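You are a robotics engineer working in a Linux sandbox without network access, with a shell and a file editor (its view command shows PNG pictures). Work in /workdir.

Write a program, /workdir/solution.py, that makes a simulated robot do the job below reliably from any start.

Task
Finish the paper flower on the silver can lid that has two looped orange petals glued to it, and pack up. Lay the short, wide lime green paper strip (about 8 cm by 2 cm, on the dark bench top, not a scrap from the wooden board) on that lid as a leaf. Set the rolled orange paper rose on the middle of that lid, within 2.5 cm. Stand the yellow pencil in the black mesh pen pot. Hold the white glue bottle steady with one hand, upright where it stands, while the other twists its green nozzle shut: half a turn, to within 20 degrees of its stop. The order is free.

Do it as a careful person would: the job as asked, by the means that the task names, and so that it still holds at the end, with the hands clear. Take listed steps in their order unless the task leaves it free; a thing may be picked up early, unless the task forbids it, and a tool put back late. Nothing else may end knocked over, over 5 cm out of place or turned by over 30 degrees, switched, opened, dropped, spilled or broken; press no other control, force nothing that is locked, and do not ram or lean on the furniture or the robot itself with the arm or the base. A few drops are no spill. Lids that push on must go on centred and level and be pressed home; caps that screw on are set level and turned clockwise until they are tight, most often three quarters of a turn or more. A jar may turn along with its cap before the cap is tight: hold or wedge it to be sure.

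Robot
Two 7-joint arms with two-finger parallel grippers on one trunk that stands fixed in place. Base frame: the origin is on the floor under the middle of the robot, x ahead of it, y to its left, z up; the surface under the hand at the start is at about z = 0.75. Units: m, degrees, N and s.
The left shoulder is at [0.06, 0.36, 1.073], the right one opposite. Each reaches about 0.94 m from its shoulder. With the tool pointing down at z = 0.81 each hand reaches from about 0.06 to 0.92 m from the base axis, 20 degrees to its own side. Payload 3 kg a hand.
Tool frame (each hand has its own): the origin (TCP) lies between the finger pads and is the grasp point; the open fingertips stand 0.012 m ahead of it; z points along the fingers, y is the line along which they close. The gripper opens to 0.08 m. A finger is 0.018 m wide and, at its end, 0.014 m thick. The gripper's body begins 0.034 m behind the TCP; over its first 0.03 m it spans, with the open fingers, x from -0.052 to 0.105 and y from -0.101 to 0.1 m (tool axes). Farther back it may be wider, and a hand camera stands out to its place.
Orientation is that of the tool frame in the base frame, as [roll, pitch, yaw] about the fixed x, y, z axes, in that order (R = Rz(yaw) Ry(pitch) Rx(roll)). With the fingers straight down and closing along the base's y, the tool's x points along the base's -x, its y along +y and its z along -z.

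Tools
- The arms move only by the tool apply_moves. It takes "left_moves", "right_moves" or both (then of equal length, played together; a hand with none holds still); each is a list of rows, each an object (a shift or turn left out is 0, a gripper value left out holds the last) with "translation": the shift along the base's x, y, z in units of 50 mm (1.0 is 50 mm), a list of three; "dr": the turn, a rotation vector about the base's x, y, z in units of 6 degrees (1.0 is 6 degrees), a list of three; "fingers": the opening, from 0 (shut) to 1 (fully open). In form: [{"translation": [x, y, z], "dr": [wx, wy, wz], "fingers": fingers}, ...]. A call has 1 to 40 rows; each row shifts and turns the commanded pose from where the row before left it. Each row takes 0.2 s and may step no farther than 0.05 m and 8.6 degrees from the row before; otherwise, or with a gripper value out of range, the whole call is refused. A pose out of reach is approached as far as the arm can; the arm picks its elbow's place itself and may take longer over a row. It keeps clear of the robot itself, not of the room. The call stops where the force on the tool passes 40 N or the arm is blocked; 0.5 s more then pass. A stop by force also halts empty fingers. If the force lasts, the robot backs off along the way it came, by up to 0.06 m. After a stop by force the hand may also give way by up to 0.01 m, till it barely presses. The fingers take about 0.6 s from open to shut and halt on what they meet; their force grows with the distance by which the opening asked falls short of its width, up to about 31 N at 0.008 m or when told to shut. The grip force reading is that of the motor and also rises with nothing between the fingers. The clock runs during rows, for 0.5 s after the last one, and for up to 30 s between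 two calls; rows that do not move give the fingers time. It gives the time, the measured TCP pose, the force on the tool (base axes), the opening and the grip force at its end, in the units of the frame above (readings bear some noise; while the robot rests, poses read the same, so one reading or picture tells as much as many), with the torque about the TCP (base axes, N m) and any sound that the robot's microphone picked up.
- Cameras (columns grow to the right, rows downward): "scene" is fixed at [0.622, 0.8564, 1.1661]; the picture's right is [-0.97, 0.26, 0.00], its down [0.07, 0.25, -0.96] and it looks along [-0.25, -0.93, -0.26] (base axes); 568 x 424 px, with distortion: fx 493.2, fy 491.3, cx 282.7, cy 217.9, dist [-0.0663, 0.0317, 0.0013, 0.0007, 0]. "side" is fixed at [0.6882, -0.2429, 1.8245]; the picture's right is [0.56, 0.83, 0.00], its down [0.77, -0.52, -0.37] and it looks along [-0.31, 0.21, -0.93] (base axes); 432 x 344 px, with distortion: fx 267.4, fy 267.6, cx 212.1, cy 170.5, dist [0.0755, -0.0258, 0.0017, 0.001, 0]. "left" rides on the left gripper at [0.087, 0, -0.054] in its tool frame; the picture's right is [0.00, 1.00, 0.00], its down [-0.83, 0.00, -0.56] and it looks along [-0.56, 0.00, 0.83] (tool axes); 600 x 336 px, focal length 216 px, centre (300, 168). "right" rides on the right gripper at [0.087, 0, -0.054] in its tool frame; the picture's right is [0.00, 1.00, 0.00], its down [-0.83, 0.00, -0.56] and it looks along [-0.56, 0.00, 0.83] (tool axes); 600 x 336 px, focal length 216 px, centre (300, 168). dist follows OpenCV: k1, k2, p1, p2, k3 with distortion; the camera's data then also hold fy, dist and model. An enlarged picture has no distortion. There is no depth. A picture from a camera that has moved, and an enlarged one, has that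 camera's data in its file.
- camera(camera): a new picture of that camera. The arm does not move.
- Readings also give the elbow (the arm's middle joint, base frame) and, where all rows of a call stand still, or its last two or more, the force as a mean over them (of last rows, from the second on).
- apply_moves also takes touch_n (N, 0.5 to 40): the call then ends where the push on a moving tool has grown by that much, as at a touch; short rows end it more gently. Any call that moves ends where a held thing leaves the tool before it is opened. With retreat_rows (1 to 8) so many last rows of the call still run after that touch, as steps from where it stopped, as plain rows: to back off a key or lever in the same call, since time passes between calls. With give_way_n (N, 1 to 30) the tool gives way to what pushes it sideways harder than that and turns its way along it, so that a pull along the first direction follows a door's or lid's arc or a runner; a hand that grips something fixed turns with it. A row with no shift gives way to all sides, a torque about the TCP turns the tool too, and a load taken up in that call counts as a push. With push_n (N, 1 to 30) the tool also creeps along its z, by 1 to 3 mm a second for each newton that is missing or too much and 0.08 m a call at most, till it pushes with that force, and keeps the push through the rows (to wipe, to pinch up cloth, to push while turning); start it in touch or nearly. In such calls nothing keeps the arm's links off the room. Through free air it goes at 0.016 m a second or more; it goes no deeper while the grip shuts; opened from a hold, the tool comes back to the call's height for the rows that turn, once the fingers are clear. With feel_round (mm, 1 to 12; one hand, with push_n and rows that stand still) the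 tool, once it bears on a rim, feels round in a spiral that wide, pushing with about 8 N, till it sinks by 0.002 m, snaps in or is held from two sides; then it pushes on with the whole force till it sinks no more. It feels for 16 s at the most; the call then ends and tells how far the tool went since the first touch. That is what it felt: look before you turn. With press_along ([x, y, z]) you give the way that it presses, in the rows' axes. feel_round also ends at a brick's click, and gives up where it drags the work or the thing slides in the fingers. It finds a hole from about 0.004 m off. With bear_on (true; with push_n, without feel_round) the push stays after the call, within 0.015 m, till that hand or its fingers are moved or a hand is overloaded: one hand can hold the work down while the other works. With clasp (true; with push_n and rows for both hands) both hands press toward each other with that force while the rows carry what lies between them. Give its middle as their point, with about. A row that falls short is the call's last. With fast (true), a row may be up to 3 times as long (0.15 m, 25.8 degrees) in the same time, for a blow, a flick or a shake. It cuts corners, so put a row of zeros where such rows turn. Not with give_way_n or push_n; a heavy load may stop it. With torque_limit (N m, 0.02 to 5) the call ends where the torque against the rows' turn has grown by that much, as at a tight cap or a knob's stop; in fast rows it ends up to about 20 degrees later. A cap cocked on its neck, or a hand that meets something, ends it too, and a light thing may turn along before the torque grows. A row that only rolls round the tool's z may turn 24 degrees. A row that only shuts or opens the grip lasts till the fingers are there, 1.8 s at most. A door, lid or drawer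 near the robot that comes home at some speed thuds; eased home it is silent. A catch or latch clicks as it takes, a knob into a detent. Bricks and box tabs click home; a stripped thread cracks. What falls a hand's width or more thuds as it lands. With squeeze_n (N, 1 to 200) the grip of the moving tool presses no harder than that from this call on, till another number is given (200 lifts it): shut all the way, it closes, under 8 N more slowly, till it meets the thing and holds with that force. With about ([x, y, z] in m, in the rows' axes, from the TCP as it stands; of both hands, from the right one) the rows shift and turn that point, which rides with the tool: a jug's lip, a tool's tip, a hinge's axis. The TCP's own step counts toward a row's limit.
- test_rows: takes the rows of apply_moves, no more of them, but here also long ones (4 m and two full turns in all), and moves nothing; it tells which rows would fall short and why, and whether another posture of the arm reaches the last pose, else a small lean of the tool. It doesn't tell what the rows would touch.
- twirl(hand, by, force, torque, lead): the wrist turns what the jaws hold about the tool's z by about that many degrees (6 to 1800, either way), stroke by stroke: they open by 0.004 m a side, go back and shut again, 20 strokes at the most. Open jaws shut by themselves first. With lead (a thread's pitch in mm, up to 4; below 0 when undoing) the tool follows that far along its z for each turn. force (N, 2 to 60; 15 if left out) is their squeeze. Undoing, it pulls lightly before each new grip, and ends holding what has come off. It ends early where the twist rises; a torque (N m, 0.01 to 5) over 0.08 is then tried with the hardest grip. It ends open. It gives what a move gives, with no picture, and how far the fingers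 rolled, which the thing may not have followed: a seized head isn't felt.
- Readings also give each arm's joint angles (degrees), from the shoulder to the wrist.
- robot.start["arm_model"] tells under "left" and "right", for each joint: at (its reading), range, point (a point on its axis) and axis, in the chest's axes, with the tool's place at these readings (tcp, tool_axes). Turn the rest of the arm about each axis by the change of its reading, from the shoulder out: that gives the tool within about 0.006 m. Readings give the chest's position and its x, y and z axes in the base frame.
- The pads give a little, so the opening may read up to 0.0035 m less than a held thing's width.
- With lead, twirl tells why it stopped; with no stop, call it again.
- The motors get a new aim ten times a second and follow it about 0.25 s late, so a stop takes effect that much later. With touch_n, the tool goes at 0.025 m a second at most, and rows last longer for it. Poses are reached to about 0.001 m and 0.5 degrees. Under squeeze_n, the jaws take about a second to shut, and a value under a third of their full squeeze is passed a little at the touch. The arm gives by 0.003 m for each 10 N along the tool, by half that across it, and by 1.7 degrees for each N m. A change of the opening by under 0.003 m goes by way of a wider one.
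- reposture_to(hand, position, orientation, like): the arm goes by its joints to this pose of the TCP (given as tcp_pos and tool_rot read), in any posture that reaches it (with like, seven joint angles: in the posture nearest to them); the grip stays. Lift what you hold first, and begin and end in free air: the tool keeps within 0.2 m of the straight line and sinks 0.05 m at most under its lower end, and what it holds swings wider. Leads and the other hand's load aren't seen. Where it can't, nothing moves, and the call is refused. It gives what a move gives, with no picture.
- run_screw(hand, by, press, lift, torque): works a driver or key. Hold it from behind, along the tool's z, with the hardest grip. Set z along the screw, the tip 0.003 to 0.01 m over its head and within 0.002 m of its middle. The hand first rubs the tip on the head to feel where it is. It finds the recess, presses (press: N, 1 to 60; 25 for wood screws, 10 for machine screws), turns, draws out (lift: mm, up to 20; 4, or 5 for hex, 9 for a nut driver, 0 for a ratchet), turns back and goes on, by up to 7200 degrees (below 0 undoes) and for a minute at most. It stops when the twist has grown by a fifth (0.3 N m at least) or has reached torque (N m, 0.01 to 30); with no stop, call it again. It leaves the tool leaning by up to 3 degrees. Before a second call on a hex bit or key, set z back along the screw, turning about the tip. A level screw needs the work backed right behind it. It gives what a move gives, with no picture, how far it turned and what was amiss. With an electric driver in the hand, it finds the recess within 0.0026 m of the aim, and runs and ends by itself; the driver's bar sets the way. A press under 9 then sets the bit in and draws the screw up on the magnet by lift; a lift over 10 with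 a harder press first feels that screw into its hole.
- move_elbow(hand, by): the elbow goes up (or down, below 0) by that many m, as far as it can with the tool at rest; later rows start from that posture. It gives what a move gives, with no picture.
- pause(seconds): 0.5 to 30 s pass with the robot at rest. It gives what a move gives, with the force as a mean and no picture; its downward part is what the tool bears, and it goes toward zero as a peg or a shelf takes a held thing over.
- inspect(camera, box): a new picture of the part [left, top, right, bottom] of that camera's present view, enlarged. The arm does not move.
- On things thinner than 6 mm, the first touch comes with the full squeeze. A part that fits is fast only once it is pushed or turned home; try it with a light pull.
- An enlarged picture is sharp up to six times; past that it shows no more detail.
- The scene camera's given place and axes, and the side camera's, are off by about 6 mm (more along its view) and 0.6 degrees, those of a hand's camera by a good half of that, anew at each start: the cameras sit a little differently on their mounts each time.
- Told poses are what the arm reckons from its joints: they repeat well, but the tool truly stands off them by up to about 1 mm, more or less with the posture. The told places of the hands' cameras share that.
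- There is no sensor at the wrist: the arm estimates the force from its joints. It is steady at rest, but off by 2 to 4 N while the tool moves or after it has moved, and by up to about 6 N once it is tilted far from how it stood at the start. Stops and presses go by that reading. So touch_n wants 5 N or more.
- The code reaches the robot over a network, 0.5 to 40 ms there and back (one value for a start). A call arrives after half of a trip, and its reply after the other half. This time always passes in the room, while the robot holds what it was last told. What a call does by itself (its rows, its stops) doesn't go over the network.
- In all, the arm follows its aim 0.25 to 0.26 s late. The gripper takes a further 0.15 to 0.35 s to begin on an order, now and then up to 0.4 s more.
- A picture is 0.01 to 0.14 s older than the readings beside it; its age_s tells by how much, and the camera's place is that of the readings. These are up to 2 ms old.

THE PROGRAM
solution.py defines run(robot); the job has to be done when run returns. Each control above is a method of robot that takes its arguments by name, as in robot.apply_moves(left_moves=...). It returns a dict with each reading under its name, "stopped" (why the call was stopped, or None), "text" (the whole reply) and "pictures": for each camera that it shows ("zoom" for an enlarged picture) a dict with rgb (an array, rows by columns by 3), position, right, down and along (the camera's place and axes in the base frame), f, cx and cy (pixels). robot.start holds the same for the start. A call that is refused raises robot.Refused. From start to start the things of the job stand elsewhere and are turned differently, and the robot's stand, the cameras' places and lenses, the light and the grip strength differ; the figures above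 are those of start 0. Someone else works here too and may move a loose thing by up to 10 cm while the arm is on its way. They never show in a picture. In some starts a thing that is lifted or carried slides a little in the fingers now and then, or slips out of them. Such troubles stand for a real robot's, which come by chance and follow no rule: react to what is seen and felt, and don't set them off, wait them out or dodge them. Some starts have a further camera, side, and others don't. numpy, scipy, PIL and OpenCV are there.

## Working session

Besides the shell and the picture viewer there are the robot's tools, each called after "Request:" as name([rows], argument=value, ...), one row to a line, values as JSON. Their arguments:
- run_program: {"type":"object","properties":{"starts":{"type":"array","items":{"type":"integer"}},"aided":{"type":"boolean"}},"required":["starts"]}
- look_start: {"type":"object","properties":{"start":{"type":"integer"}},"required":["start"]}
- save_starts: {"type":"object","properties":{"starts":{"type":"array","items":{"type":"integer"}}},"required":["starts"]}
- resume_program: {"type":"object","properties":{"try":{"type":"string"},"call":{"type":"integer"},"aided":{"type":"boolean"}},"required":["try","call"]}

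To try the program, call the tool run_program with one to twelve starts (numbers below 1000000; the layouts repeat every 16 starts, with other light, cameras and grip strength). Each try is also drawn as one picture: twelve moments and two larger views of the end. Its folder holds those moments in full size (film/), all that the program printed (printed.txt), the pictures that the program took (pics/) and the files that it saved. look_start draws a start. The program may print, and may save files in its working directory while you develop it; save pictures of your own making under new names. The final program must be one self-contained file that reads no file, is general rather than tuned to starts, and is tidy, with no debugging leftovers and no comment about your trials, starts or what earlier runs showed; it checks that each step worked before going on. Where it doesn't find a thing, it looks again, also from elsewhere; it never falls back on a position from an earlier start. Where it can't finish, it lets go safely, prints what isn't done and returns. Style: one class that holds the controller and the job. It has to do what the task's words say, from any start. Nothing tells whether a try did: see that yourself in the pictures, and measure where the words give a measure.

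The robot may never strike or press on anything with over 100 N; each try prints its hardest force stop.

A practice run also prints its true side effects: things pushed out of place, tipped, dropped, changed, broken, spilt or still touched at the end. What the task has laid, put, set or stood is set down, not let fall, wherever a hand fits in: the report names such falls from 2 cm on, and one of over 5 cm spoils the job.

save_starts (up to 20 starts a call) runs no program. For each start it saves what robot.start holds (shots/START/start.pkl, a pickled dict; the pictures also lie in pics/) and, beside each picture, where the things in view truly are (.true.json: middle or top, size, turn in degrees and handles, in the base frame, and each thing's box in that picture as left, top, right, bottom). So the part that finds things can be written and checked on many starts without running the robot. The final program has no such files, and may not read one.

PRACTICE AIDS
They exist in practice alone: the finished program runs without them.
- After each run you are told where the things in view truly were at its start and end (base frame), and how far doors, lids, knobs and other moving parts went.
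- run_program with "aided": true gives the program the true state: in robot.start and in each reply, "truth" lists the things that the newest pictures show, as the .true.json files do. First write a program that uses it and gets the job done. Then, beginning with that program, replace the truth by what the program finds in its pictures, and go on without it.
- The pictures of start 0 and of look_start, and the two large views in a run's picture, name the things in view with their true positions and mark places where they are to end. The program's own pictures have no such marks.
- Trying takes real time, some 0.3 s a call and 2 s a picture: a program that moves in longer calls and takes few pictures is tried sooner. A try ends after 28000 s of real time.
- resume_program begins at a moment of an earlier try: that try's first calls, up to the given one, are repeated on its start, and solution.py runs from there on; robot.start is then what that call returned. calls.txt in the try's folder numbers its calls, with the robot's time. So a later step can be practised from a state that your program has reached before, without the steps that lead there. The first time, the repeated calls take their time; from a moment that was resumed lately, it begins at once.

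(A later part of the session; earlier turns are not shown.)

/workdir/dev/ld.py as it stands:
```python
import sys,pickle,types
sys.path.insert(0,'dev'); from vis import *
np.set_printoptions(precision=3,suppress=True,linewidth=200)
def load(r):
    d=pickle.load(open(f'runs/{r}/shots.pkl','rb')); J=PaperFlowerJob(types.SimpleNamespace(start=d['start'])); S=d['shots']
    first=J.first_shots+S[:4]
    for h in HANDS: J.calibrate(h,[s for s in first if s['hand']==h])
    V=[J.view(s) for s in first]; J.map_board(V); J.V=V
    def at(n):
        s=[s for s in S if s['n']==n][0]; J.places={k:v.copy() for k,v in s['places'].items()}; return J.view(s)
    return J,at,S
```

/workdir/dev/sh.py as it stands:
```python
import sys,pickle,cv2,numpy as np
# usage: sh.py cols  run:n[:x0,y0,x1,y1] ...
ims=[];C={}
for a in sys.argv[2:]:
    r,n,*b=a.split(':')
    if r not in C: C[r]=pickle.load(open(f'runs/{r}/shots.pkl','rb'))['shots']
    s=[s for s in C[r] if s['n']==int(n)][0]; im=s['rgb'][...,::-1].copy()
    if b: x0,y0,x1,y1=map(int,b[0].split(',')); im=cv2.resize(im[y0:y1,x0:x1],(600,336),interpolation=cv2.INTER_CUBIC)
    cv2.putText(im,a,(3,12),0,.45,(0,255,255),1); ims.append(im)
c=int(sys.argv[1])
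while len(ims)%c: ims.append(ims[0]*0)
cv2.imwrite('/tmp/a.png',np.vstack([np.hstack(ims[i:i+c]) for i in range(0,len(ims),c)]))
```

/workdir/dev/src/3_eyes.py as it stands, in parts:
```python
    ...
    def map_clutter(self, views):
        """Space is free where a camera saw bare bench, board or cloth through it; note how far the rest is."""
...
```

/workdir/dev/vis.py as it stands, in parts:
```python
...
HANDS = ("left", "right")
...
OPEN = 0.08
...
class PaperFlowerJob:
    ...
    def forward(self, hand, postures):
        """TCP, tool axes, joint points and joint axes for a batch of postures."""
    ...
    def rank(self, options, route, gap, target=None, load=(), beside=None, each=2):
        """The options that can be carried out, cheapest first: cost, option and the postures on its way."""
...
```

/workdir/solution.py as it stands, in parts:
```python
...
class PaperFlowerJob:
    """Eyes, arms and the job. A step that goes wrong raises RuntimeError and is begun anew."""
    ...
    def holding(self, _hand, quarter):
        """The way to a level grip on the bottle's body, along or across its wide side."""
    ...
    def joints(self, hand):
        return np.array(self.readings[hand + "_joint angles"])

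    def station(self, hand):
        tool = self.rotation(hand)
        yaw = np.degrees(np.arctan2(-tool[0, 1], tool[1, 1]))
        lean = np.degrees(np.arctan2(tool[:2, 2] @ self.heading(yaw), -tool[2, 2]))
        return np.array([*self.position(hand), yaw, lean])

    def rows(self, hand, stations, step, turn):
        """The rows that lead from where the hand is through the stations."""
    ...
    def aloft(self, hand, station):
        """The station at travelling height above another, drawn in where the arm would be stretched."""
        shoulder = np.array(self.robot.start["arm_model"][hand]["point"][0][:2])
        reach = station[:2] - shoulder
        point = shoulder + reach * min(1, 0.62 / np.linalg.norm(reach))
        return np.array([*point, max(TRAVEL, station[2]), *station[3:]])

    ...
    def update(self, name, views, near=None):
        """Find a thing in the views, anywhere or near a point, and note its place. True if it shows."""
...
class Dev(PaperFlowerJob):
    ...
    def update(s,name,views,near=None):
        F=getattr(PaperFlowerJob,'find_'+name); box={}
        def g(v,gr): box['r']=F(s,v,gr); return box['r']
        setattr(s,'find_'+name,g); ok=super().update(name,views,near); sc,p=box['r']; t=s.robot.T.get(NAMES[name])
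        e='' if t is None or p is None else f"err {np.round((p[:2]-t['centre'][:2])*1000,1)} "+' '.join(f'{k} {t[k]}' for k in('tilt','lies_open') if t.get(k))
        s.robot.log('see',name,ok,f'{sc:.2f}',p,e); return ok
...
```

View /tmp/a.png

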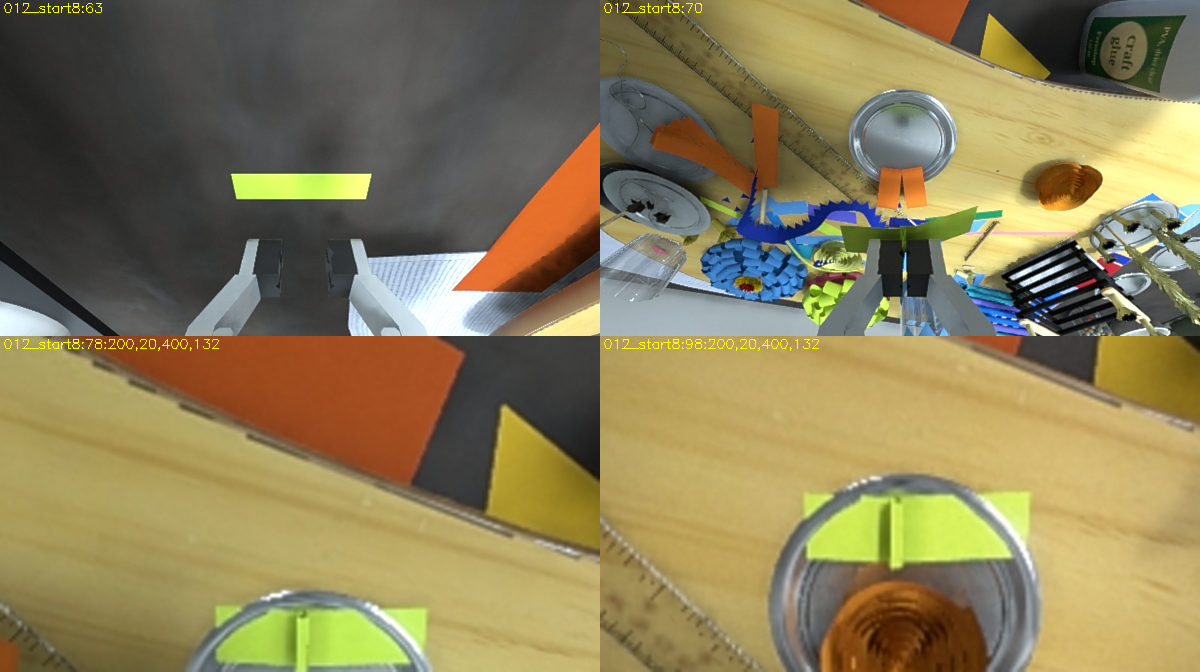

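```bash
cd /workdir && python - <<'E'
import pickle,glob,json,numpy as np,os
for s in range(16):
    T={}
    for f in glob.glob(f'shots/{s}/pics/*.true.json'):
        d=json.load(open(f)); d=d if isinstance(d,list) else d.get('things',d)
        for t in d:
            if t['name']=='paper strip' and t['centre'][2]>0.77: continue
            T[t['name']]=t
    b=T.get('glue bottle'); p=T.get('paper strip'); pot=T.get('pen pot'); pen=T.get('pencil'); lid=T.get('can lid with two petals'); r=T.get('paper rose')
    def c(t): return None if not t else (t['centre'][0],t['centre'][1],t.get('yaw'))
    ax=None
    if p:
        k=np.array(p['own_corners'])[:,:2]; e=[k[1]-k[0],k[2]-k[1]]; e=max(e,key=np.linalg.norm); ax=round(np.degrees(np.arctan2(e[1],e[0]))%180)
    print(s,'bottle',c(b),'strip',p and p['centre'][:2],ax,'pot',pot and c(pot)[:2],'pencil',c(pen),'lid',lid and c(lid)[:2],'rose',r and c(r)[:2])
E
grep -n "" runs/012_start4/log.txt | sed -n 8,45p | cut -c1-170; python dev/sh.py 2 012_start4:19 012_start4:20 012_start10:19 012_start0:19
```

```text
0 bottle (0.45, -0.311, -116.0) strip [0.48, -0.25] 179 pot (0.463, 0.284) pencil (0.371, -0.004, -61.0) lid (0.759, -0.169) rose (0.729, -0.002)
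1 bottle (0.347, 0.111, 52.0) strip [0.43, -0.15] 178 pot (0.251, 0.227) pencil (0.45, 0.176, 3.0) lid (0.71, -0.069) rose (0.658, 0.1)
2 bottle (0.564, 0.01, -102.0) strip [0.43, -0.2] 178 pot (0.288, 0.283) pencil (0.27, -0.063, -51.0) lid (0.71, -0.119) rose (0.68, 0.054)
3 bottle (0.234, -0.074, -73.0) strip [0.43, -0.2] 178 pot (0.255, 0.073) pencil (0.46, -0.064, 117.0) lid (0.71, -0.119) rose (0.652, 0.076)
4 bottle (0.446, -0.226, -118.0) strip [0.429, -0.2] 4 pot (0.459, 0.274) pencil (0.294, -0.046, -160.0) lid (0.709, -0.119) rose (0.685, 0.063)
5 bottle (0.522, -0.021, 34.0) strip [0.48, -0.15] 179 pot (0.382, 0.156) pencil (0.349, -0.005, 121.0) lid (0.759, -0.069) rose (0.717, 0.041)
6 bottle (0.497, 0.008, -107.0) strip [0.43, -0.25] 179 pot (0.314, 0.097) pencil (0.274, -0.07, 134.0) lid (0.709, -0.169) rose (0.649, -0.075)
7 bottle (0.613, 0.009, 162.0) strip [0.48, -0.25] 179 pot (0.354, 0.195) pencil (0.308, -0.189, -120.0) lid (0.759, -0.169) rose (0.749, -0.027)
8 bottle (0.582, 0.056, 43.0) strip [0.43, -0.15] 178 pot (0.428, 0.304) pencil (0.336, 0.06, 138.0) lid (0.71, -0.069) rose (0.693, 0.087)
9 bottle (0.557, -0.141, -146.0) strip [0.48, -0.2] 179 pot (0.334, 0.079) pencil (0.362, -0.076, -18.0) lid (0.759, -0.119) rose (0.745, 0.02)
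10 bottle (0.49, -0.171, 56.0) strip [0.43, -0.2] 178 pot (0.275, 0.046) pencil (0.462, 0.033, 124.0) lid (0.71, -0.119) rose (0.665, -0.022)
11 bottle (0.549, -0.117, -109.0) strip [0.48, -0.2] 178 pot (0.409, 0.241) pencil (0.46, -0.025, -95.0) lid (0.76, -0.119) rose (0.694, 0.043)
12 bottle (0.349, 0.087, 118.0) strip [0.43, -0.2] 179 pot (0.464, 0.27) pencil (0.407, -0.114, -34.0) lid (0.709, -0.119) rose (0.641, 0.051)
13 bottle (0.307, 0.121, 88.0) strip [0.43, -0.2] 179 pot (0.422, 0.356) pencil (0.394, -0.102, -81.0) lid (0.709, -0.119) rose (0.678, 0.07)
14 bottle (0.616, 0.039, -78.0) strip [0.48, -0.25] 179 pot (0.313, 0.184) pencil (0.399, -0.009, -101.0) lid (0.759, -0.169) rose (0.719, -0.031)
15 bottle (0.45, 0.021, 122.0) strip [0.43, -0.2] 179 pot (0.392, -0.069) pencil (0.259, -0.052, 139.0) lid (0.709, -0.119) rose (0.697, 0.071)
8:[14 t16] see pot True 1.17 [0.462 0.274 0.75  0.   ] err [3. 0.] 
9:[14 t16] see bottle True 0.75 [ 0.446 -0.226  0.75   0.   ] err [0. 0.] 
10:[16 t22] begin None ('right', 0) [  9  -5   5 120   4  78  13] cost (0.0, 42)
11:[18 t23] see bottle True 0.86 [ 0.445 -0.225  0.75   0.   ] err [-1.  1.] 
12:[19 t23] nozzle 0 true 0 err [-0.5 -0.2] axis -0 yaw -118.0 tilt 0
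13:[23 t32] begin bottle ('left', 270) [  78    3  -11  132 -127   51  -34] cost (5.2, 2)
14:[27 t38] begin bottle ('right', 270, 0) [   9  -41   22  155    3   55 -126] cost (2.7, 2)
15:[29 t40] see bottle True 0.84 [ 0.445 -0.225  0.75  61.71 ] err [-0.5  0.8] 
16:[30 t40] nozzle -0 true 0 err [-0.   0.5] axis -1 yaw -118.0 tilt 0
17:[32 t45] grip left 0.0527 11.8 [  0.446  -0.226   0.807 151.279 -83.913] [-1.2, 0.9, -3.5]
18:[33 t45] see bottle True 0.65 [ 0.446 -0.224  0.75  61.4  ] err [-1.   0.5] 
19:[34 t45] nozzle -0 true 0 err [-0.3  0.5] axis -1 yaw -118.0 tilt 0
20:[37 t51] grip right 0.0146 7.9 [   0.446   -0.225    0.885 -161.401   -0.2  ] [0.2, -0.1, -0.3]
21:[41 t59] see bottle True 0.76 [ 0.448 -0.224  0.75  61.4  ] err [0.7 0.5] 
22:[42 t59] nozzle 94 true 94 err [-0.3  0.3] axis -1 yaw -118.0 tilt 0
23:[45 t65] grip right 0.0149 8.4 [   0.448   -0.225    0.884 -161.8      0.1  ] [0.1, 0.9, -0.1]
24:[49 t73] see bottle True 0.62 [ 0.447 -0.224  0.75  61.4  ] err [-0.3  1.3] 
25:[50 t73] nozzle 180 true 180 err [-0.8  1. ] axis -1 yaw -118.0 tilt 0
26:[53 t76] see bottle True 0.79 [ 0.446 -0.224  0.75  61.4  ] err [-0.8  1. ] 
27:[54 t76] nozzle 180 true 180 err [0.2 0.5] axis -1 yaw -118.0 tilt 0
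28:[57 t83] == lay the strip on the lid
29:[59 t87] begin strip ('left', 0, -40, 330, 25) [ 66   3  -6 120 -20  37  45] cost (3.5, 12)
30:[62 t93] lower True dz 1.2 gap 0.0 [-1.8, -1.2, -2.1]
31:[68 t107] begin None ('right', 0) [  3  -6  15 122   6  77  16] cost (0.0, 48)
32:[70 t109] see strip True 0.55 [   0.356   -0.136    0.75  -176.684] err [14.7  0.1] lies_open 1.0
33:[73 t112] begin None ('right', 30) [ 16 -11  18 126   4  78   2] cost (0.0, 45)
34:[75 t113] see strip True 0.83 [   0.341   -0.137    0.75  -176.762] err [ 0.2 -0.9] lies_open 1.0
35:[78 t118] begin strip ('right', 90, 0.87) [-32 -67  54 146  48  88  82] cost (2.2, 8)
36:[80 t119] see strip True 0.87 [   0.34    -0.136    0.75  -175.875] err [-0.8 -0.5] lies_open 1.0
37:[82 t121] see strip True 0.92 [   0.34    -0.136    0.75  -175.525] err [-0.9 -0.2] lies_open 1.0
38:[84 t124] lower True dz 1.0 gap 0.02 [0.0, 1.3, 1.4]
39:[86 t130] grip right 0.0017 7.0 [  0.341  -0.135   0.763 -85.7     0.2  ] [-0.6, 0.9, 3.3]
40:[89 t137] see lid True 1.00 [ 0.708 -0.12   0.79  18.359] err [-1. -1.] 
41:[92 t142] lower True dz 0.2 gap 0.0017 [-1.1, 1.3, 1.2]
42:[97 t147] see lid True 0.87 [ 0.707 -0.12   0.79  17.377] err [-2. -1.] 
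43:[97 t147] see strip True 0.94 [  0.686  -0.13    0.79  106.735] err [-0.4 -0.4] lies_open 0.98
44:[97 t147] == set the rose on the lid
45:[100 t154] begin rose ('right', 40, 0.87) [ 23  13  12 101  -3  67  -4] cost (1.4, 44)Traceback (most recent call last):
  File "/workdir/dev/sh.py", line 7, in <module>
    s=[s for s in C[r] if s['n']==int(n)][0]; im=s['rgb'][...,::-1].copy()
      ~~~~~~~~~~~~~~~~~~~~~~~~~~~~~~~~~~~^^^
IndexError: list index out of range
```

View /tmp/a.png

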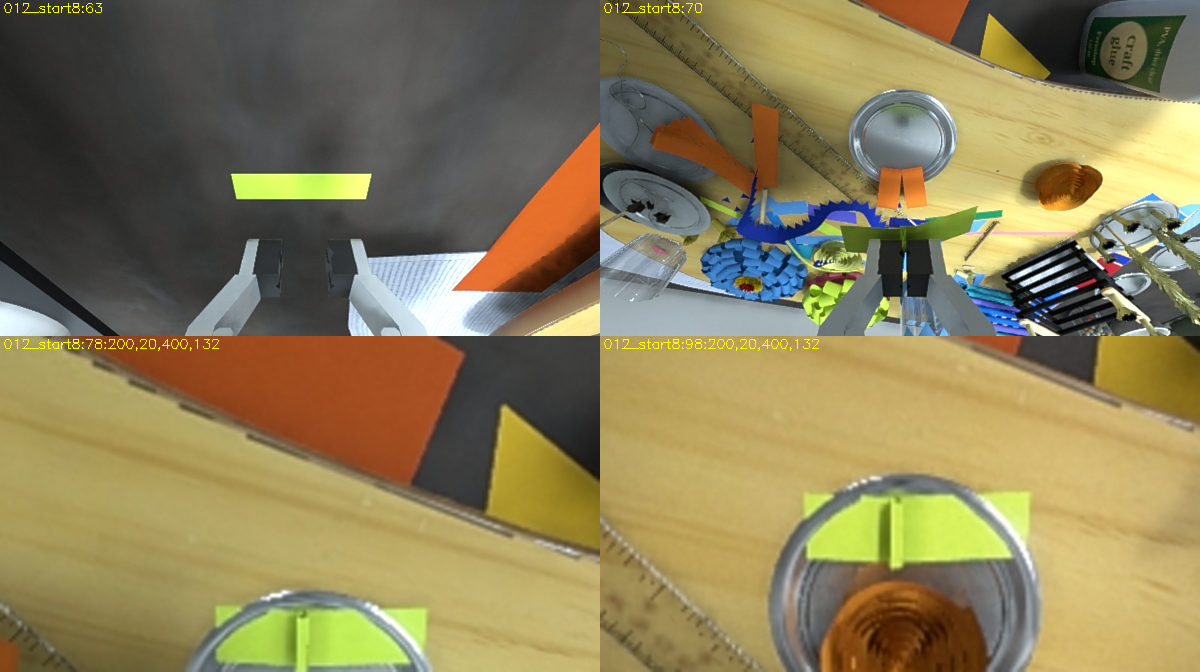

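```bash
cd /workdir && python - <<'E'
import pickle
for r in (4,10,0):
    print([s['n'] for s in pickle.load(open(f'runs/012_start{r}/shots.pkl','rb'))['shots']][:12])
E
python dev/sh.py 2 012_start4:18:200,0,400,112 012_start4:19 012_start4:12 012_start4:70
```

```text
[5, 7, 12, 14, 18, 19, 29, 30, 33, 34, 41, 42]
[5, 7, 12, 14, 18, 19, 28, 29, 32, 33, 40, 41]
[5, 7, 12, 14, 18, 19, 29, 30, 33, 34, 41, 42]
```

View /tmp/a.png

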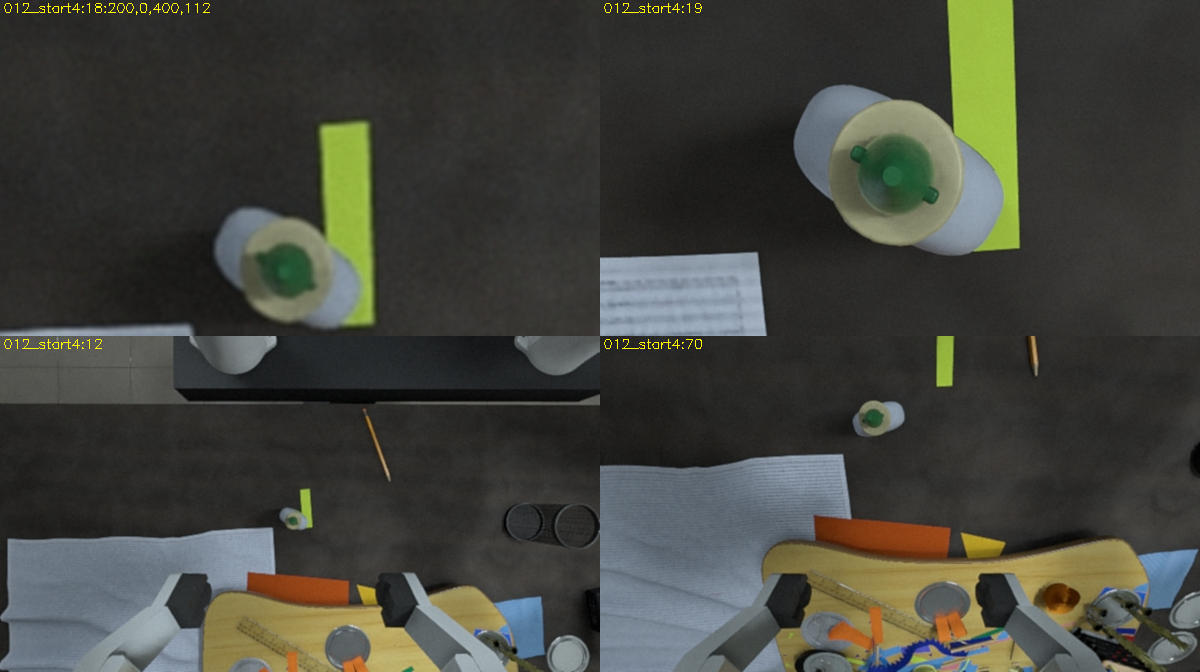

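```bash
cd /workdir && sed -n 8,24p runs/012_start3/log.txt | cut -c1-330; cat > /tmp/t3.py <<'E'
exec(open('dev/ld.py').read())
import time
J,at,S=load('012_start3'); print([s['n'] for s in S][:10]); at(S[6]['n']); J.map_clutter(J.V); print(J.places)
print(J.robot.start['arm_model']['left']['range'])
t=time.time()
holds=list(product(HANDS,[q+k for q in (0,90,180,270) for k in (0,-12,12)]))
for c,o,P in J.rank(holds,J.holding,OPEN,'bottle',each=2):
    pts=J.forward(o[0],P[-1:])[2][0]
    print(round(c,1),o,P[0].round(),P[-1].round(),'elbow',pts[3],'wrist',pts[4])
print(time.time()-t)
E
python /tmp/t3.py
```

```text
[14 t18] see pot True 1.22 [0.254 0.07  0.75  0.   ] err [-1. -3.] 
[14 t18] see bottle True 0.91 [ 0.232 -0.076  0.75   0.   ] err [-2. -2.] 
[17 t26] begin None ('left', 330) [ 26   4  36 112   5  78  30] cost (0.1, 42)
[19 t27] see bottle True 0.91 [ 0.234 -0.074  0.75   0.   ] err [0. 0.] 
[20 t27] nozzle 0 true 0 err [-0.5  0. ] axis -0 yaw -73.0 tilt 0
[22 t29] REFUSED reposture_to it found no way there; nothing moved
[24 t32] REFUSED reposture_to it found no way there; nothing moved
[25 t32] SETBACK RuntimeError: no hand has a clear way there ['attempt', 'shut_glue', 'plan_glue', 'begin', 'begin']
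[27 t36] begin None ('left', 0) [ 34  -5  21 121  14  72  50] cost (0.1, 42)
[29 t38] see bottle True 0.93 [  0.234  -0.074   0.75  -73.196] err [-0.5  0. ] 
[30 t38] nozzle -0 true 0 err [-0.2  0.3] axis -0 yaw -73.0 tilt 0
[32 t40] REFUSED reposture_to it found no way there; nothing moved
[34 t42] REFUSED reposture_to it found no way there; nothing moved
[35 t43] SETBACK RuntimeError: no hand has a clear way there ['attempt', 'shut_glue', 'plan_glue', 'begin', 'begin']
[37 t46] begin None ('right', 60) [ 28 -19  29 133   7  78  -8] cost (0.1, 42)
[39 t47] see bottle True 0.97 [  0.235  -0.075   0.75  -73.388] err [ 0.8 -0.7] 
[40 t47] nozzle 0 true 0 err [ 1. -1.] axis -0 yaw -73.0 tilt 0
[5, 7, 12, 14, 19, 20, 29, 30, 39, 40]
{'lid': array([ 0.706, -0.12 ,  0.79 , 19.597]), 'rose': array([0.652, 0.074, 0.79 , 0.   ]), 'strip': array([  0.432,  -0.202,   0.75 , 178.191]), 'pencil': array([  0.459,  -0.062,   0.75 , 116.328]), 'pot': array([0.254, 0.07 , 0.75 , 0.   ]), 'bottle': array([  0.234,  -0.074,   0.75 , -73.196])}
[[-164.0, 164.0], [-99.0, 99.0], [-164.0, 164.0], [6.0, 174.0], [-164.0, 164.0], [-33.0, 179.0], [-209.0, 119.0]]
4.7 ('left', 102) [ 74.  18.  28. 113. -63. 119. -38.] [ 73.  48.  20. 111. -69. 106. -15.] elbow [0.117 0.078 1.227] wrist [ 0.05  -0.149  0.913]
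4.7 ('left', 102) [ 66.  20.  37. 113. -65. 122. -37.] [ 67.  50.  26. 111. -72. 110. -14.] elbow [0.14  0.079 1.219] wrist [ 0.051 -0.151  0.914]
4.8 ('left', 78) [ 56.   0.  46. 136. -73.  98. -41.] [ 62.  44.  31. 128. -93. 105. -12.] elbow [0.149 0.1   1.249] wrist [ 0.036 -0.072  0.914]
4.8 ('left', 90) [ 39.  20.  68. 124. -75. 120. -37.] [ 52.  54.  42. 119. -90. 118. -12.] elbow [0.197 0.096 1.207] wrist [ 0.039 -0.113  0.914]
4.9 ('left', 90) [ -5. -37.  98. 129. -44.  80. -56.] [-33. -64. 128. 125. -30.  58. -39.] elbow [-0.161  0.138  1.165] wrist [ 0.027 -0.078  0.897]
5.0 ('left', 78) [ 10. -40.  86. 140. -48.  66. -56.] [-27. -66. 125. 132. -39.  45. -34.] elbow [-0.183  0.161  1.16 ] wrist [ 0.032 -0.042  0.901]
5.7 ('right', 78) [ 81. -39.  29. 171. -66.  80. -48.] [ 69.  33.  22. 155. -96.  96.   4.] elbow [ 0.115 -0.13   1.298] wrist [ 0.037 -0.084  0.916]
5.7 ('right', 192) [  1. -28.   6. 164.  71. 103.  40.] [  7.  31.  14. 152.  81.  76.  -2.] elbow [ 0.289 -0.312  1.301] wrist [ 0.331 -0.245  0.916]
5.7 ('right', 192) [ -6. -28.  13. 164.  72. 106.  39.] [ -1.  33.  21. 153.  79.  72.  -1.] elbow [ 0.296 -0.334  1.297] wrist [ 0.33  -0.245  0.916]
0.2577354907989502
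```

```bash
cd /workdir && sed -n 18,26p runs/012_start3/calls.txt | cut -c1-200; cat dev/src/*.py > solution.py; cat >> solution.py <<'E'

def run(robot):
    np.set_printoptions(precision=3, suppress=True, linewidth=200)
    J = PaperFlowerJob.__new__(PaperFlowerJob); J.robot = robot; J.readings = dict(robot.start); J.parked=set(); J.gripping=set()
    import json
    robot.start.setdefault("arm_model", MODEL)
    J.places = {"bottle": np.array([0.234, -0.074, 0.75, -73.196])}
    print(J.joints("left"), J.station("left"), J.station("right"))
    st = J.holding("left", 90); al = J.aloft("left", st[0]); print(al)
    print(robot.test_rows(left_moves=J.rows("left", [al, *st], 0.1, 25))["text"][:600])
    q = np.array([39., 20., 68., 124., -75., 120., -37.])
    for frac in (0.5, 0.75, 1.0):
        mid = J.joints("left") + (q - J.joints("left")) * frac
        tcp, tool, _, _ = J.forward("left", mid[None])
        try:
            r = robot.reposture_to(hand="left", position=tcp[0].tolist(), orientation=Rotation.from_matrix(tool[0]).as_euler("xyz", degrees=True).tolist(), like=mid.tolist())
            J.readings.update(r); print("ok", frac, tcp, J.joints("left"))
        except robot.Refused as e:
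            print("refused", frac, tcp, e)
    print(robot.test_rows(left_moves=J.rows("left", [al, *st], 0.1, 25))["text"][:600])
E
python - <<'E'
import pickle
d=pickle.load(open('/workdir/runs/012_start3/shots.pkl','rb'))
open('/workdir/solution.py','a').write('\nMODEL='+repr(d['start']['arm_model'])+'\n')
E
```

```text
18 27.3 s apply_moves
19 27.3 s camera
20 27.5 s inspect
21 29.4 s apply_moves
22 31.6 s reposture_to
23 32.4 s reposture_to
24 35.8 s reposture_to
25 35.8 s test_rows
26 37.9 s apply_moves
```

Request:
resume_program(try="012_start3", call=21)

```text
start 3: the program ran to its end; ended at 31 s after 5 calls; force stops 0; side effects: none; picture: runs/013_start3/film.png
truly, at the start (base frame, m): paper strip middle [0.43, -0.2, 0.75], its own corners [[0.389, -0.189, 0.75], [0.388, -0.208, 0.75], [0.471, -0.211, 0.75], [0.472, -0.192, 0.75]], 100% lying open; can lid with two petals middle [0.71, -0.119, 0.791], turned -90.0 degrees; paper rose middle [0.652, 0.076, 0.801], turned -97.0 degrees; pencil middle [0.46, -0.064, 0.753], turned 117.0 degrees; pen pot middle [0.255, 0.073, 0.799], turned -28.0 degrees; glue bottle middle [0.234, -0.074, 0.808], turned -73.0 degrees; glue nozzle middle [0.234, -0.074, 0.879], turned to 180.0 degrees (shut 0.0, open 180.0); tassel stand middle [0.722, 0.167, 0.838], turned -90.0 degrees; paper scrap middle [0.674, 0.2, 0.79], its own corners [[0.664, 0.207, 0.79], [0.669, 0.194, 0.79], [0.679, 0.186, 0.79], [0.683, 0.212, 0.79]], 100% lying open; paper scrap middle [0.692, 0.175, 0.79], its own corners [[0.684, 0.211, 0.79], [0.673, 0.141, 0.79], [0.698, 0.133, 0.79], [0.714, 0.217, 0.79]], 100% lying open; glue gun switch middle [0.62, 0.445, 0.907], slid to 0.0 (shut 0.0, open 0.012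); paper basket middle [0.822, 0.148, 0.832], turned -110.0 degrees; hot glue stick middle [0.581, 0.438, 0.884], slid to 0.0 (shut 0.0, open 0.044); paper scrap middle [0.768, 0.206, 0.79], its own corners [[0.762, 0.226, 0.79], [0.76, 0.191, 0.79], [0.773, 0.18, 0.79], [0.777, 0.228, 0.79]], 100% lying open; long thin paper offcut middle [0.783, 0.023, 0.79], its own corners [[0.747, 0.115, 0.79], [0.814, -0.071, 0.79], [0.818, -0.07, 0.79], [0.751, 0.117, 0.79]], 100% lying open; paper scrap middle [0.813, 0.213, 0.79], its own corners [[0.78, 0.23, 0.79], [0.775, 0.183, 0.79], [0.85, 0.2, 0.79], [0.848, 0.238, 0.79]], 100% lying open
truly, at the end (base frame, m): paper strip middle [0.43, -0.2, 0.75], its own corners [[0.389, -0.189, 0.75], [0.388, -0.208, 0.75], [0.471, -0.211, 0.75], [0.472, -0.192, 0.75]], 100% lying open; can lid with two petals middle [0.71, -0.119, 0.791], turned -90.0 degrees; paper rose middle [0.652, 0.076, 0.801], turned -97.0 degrees; pencil middle [0.46, -0.064, 0.753], turned 117.0 degrees; pen pot middle [0.255, 0.073, 0.799], turned -28.0 degrees; glue bottle middle [0.234, -0.074, 0.808], turned -73.0 degrees; glue nozzle middle [0.234, -0.074, 0.879], turned to 180.0 degrees (shut 0.0, open 180.0); glue bottle collar middle [0.234, -0.074, 0.861], turned -73.0 degrees
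truly, parts that move: glue nozzle turns from 0 (shut) to 180 (open) degrees: 180 at the start, 180 to 180 on the way, 180 at the end; glue gun switch slides from 0 (shut) to 12 (open) mm: 0 at the start, 0 to 0 on the way, 0 at the end; hot glue stick slides from 0 (shut) to 44 (open) mm: 0 at the start, 0 to 0 on the way, 0 at the end; glue gun trigger slides from 0 (shut) to 10 (open) mm: -0 at the start, -0 to -0 on the way, -0 at the end
[ 26.4   3.3  35.4 111.9   5.6  77.   30.2] [  0.294  -0.111   1.081 -29.853 -13.6  ] [  0.3   -0.56   1.2  -29.8   -0.2 ]
[  0.177  -0.091   1.08  196.804 -84.   ]
left hand would fall short: row 5, 6, 7, 8, 9, 10, 11, 12 (row 5: the arm would meet the other arm; short by 0.009 m and 11.0 degrees; another posture of the arm reaches the last pose)
ok 0.5 [[ 0.223 -0.051  1.024]] [ 34.2  11.3  50.  117.9 -34.4  98.2  -3.9]
refused 0.75 [[ 0.193 -0.075  1.06 ]] it found no way there; nothing moved
refused 1.0 [[ 0.172 -0.094  1.083]] it found no way there; nothing moved
left hand would fall short: row 1, 2, 3, 4, 5, 6, 7, 8 (row 1: the arm would meet the other arm; short by 0.019 m and 18.0 degrees; another posture of the arm reaches the last pose)
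```

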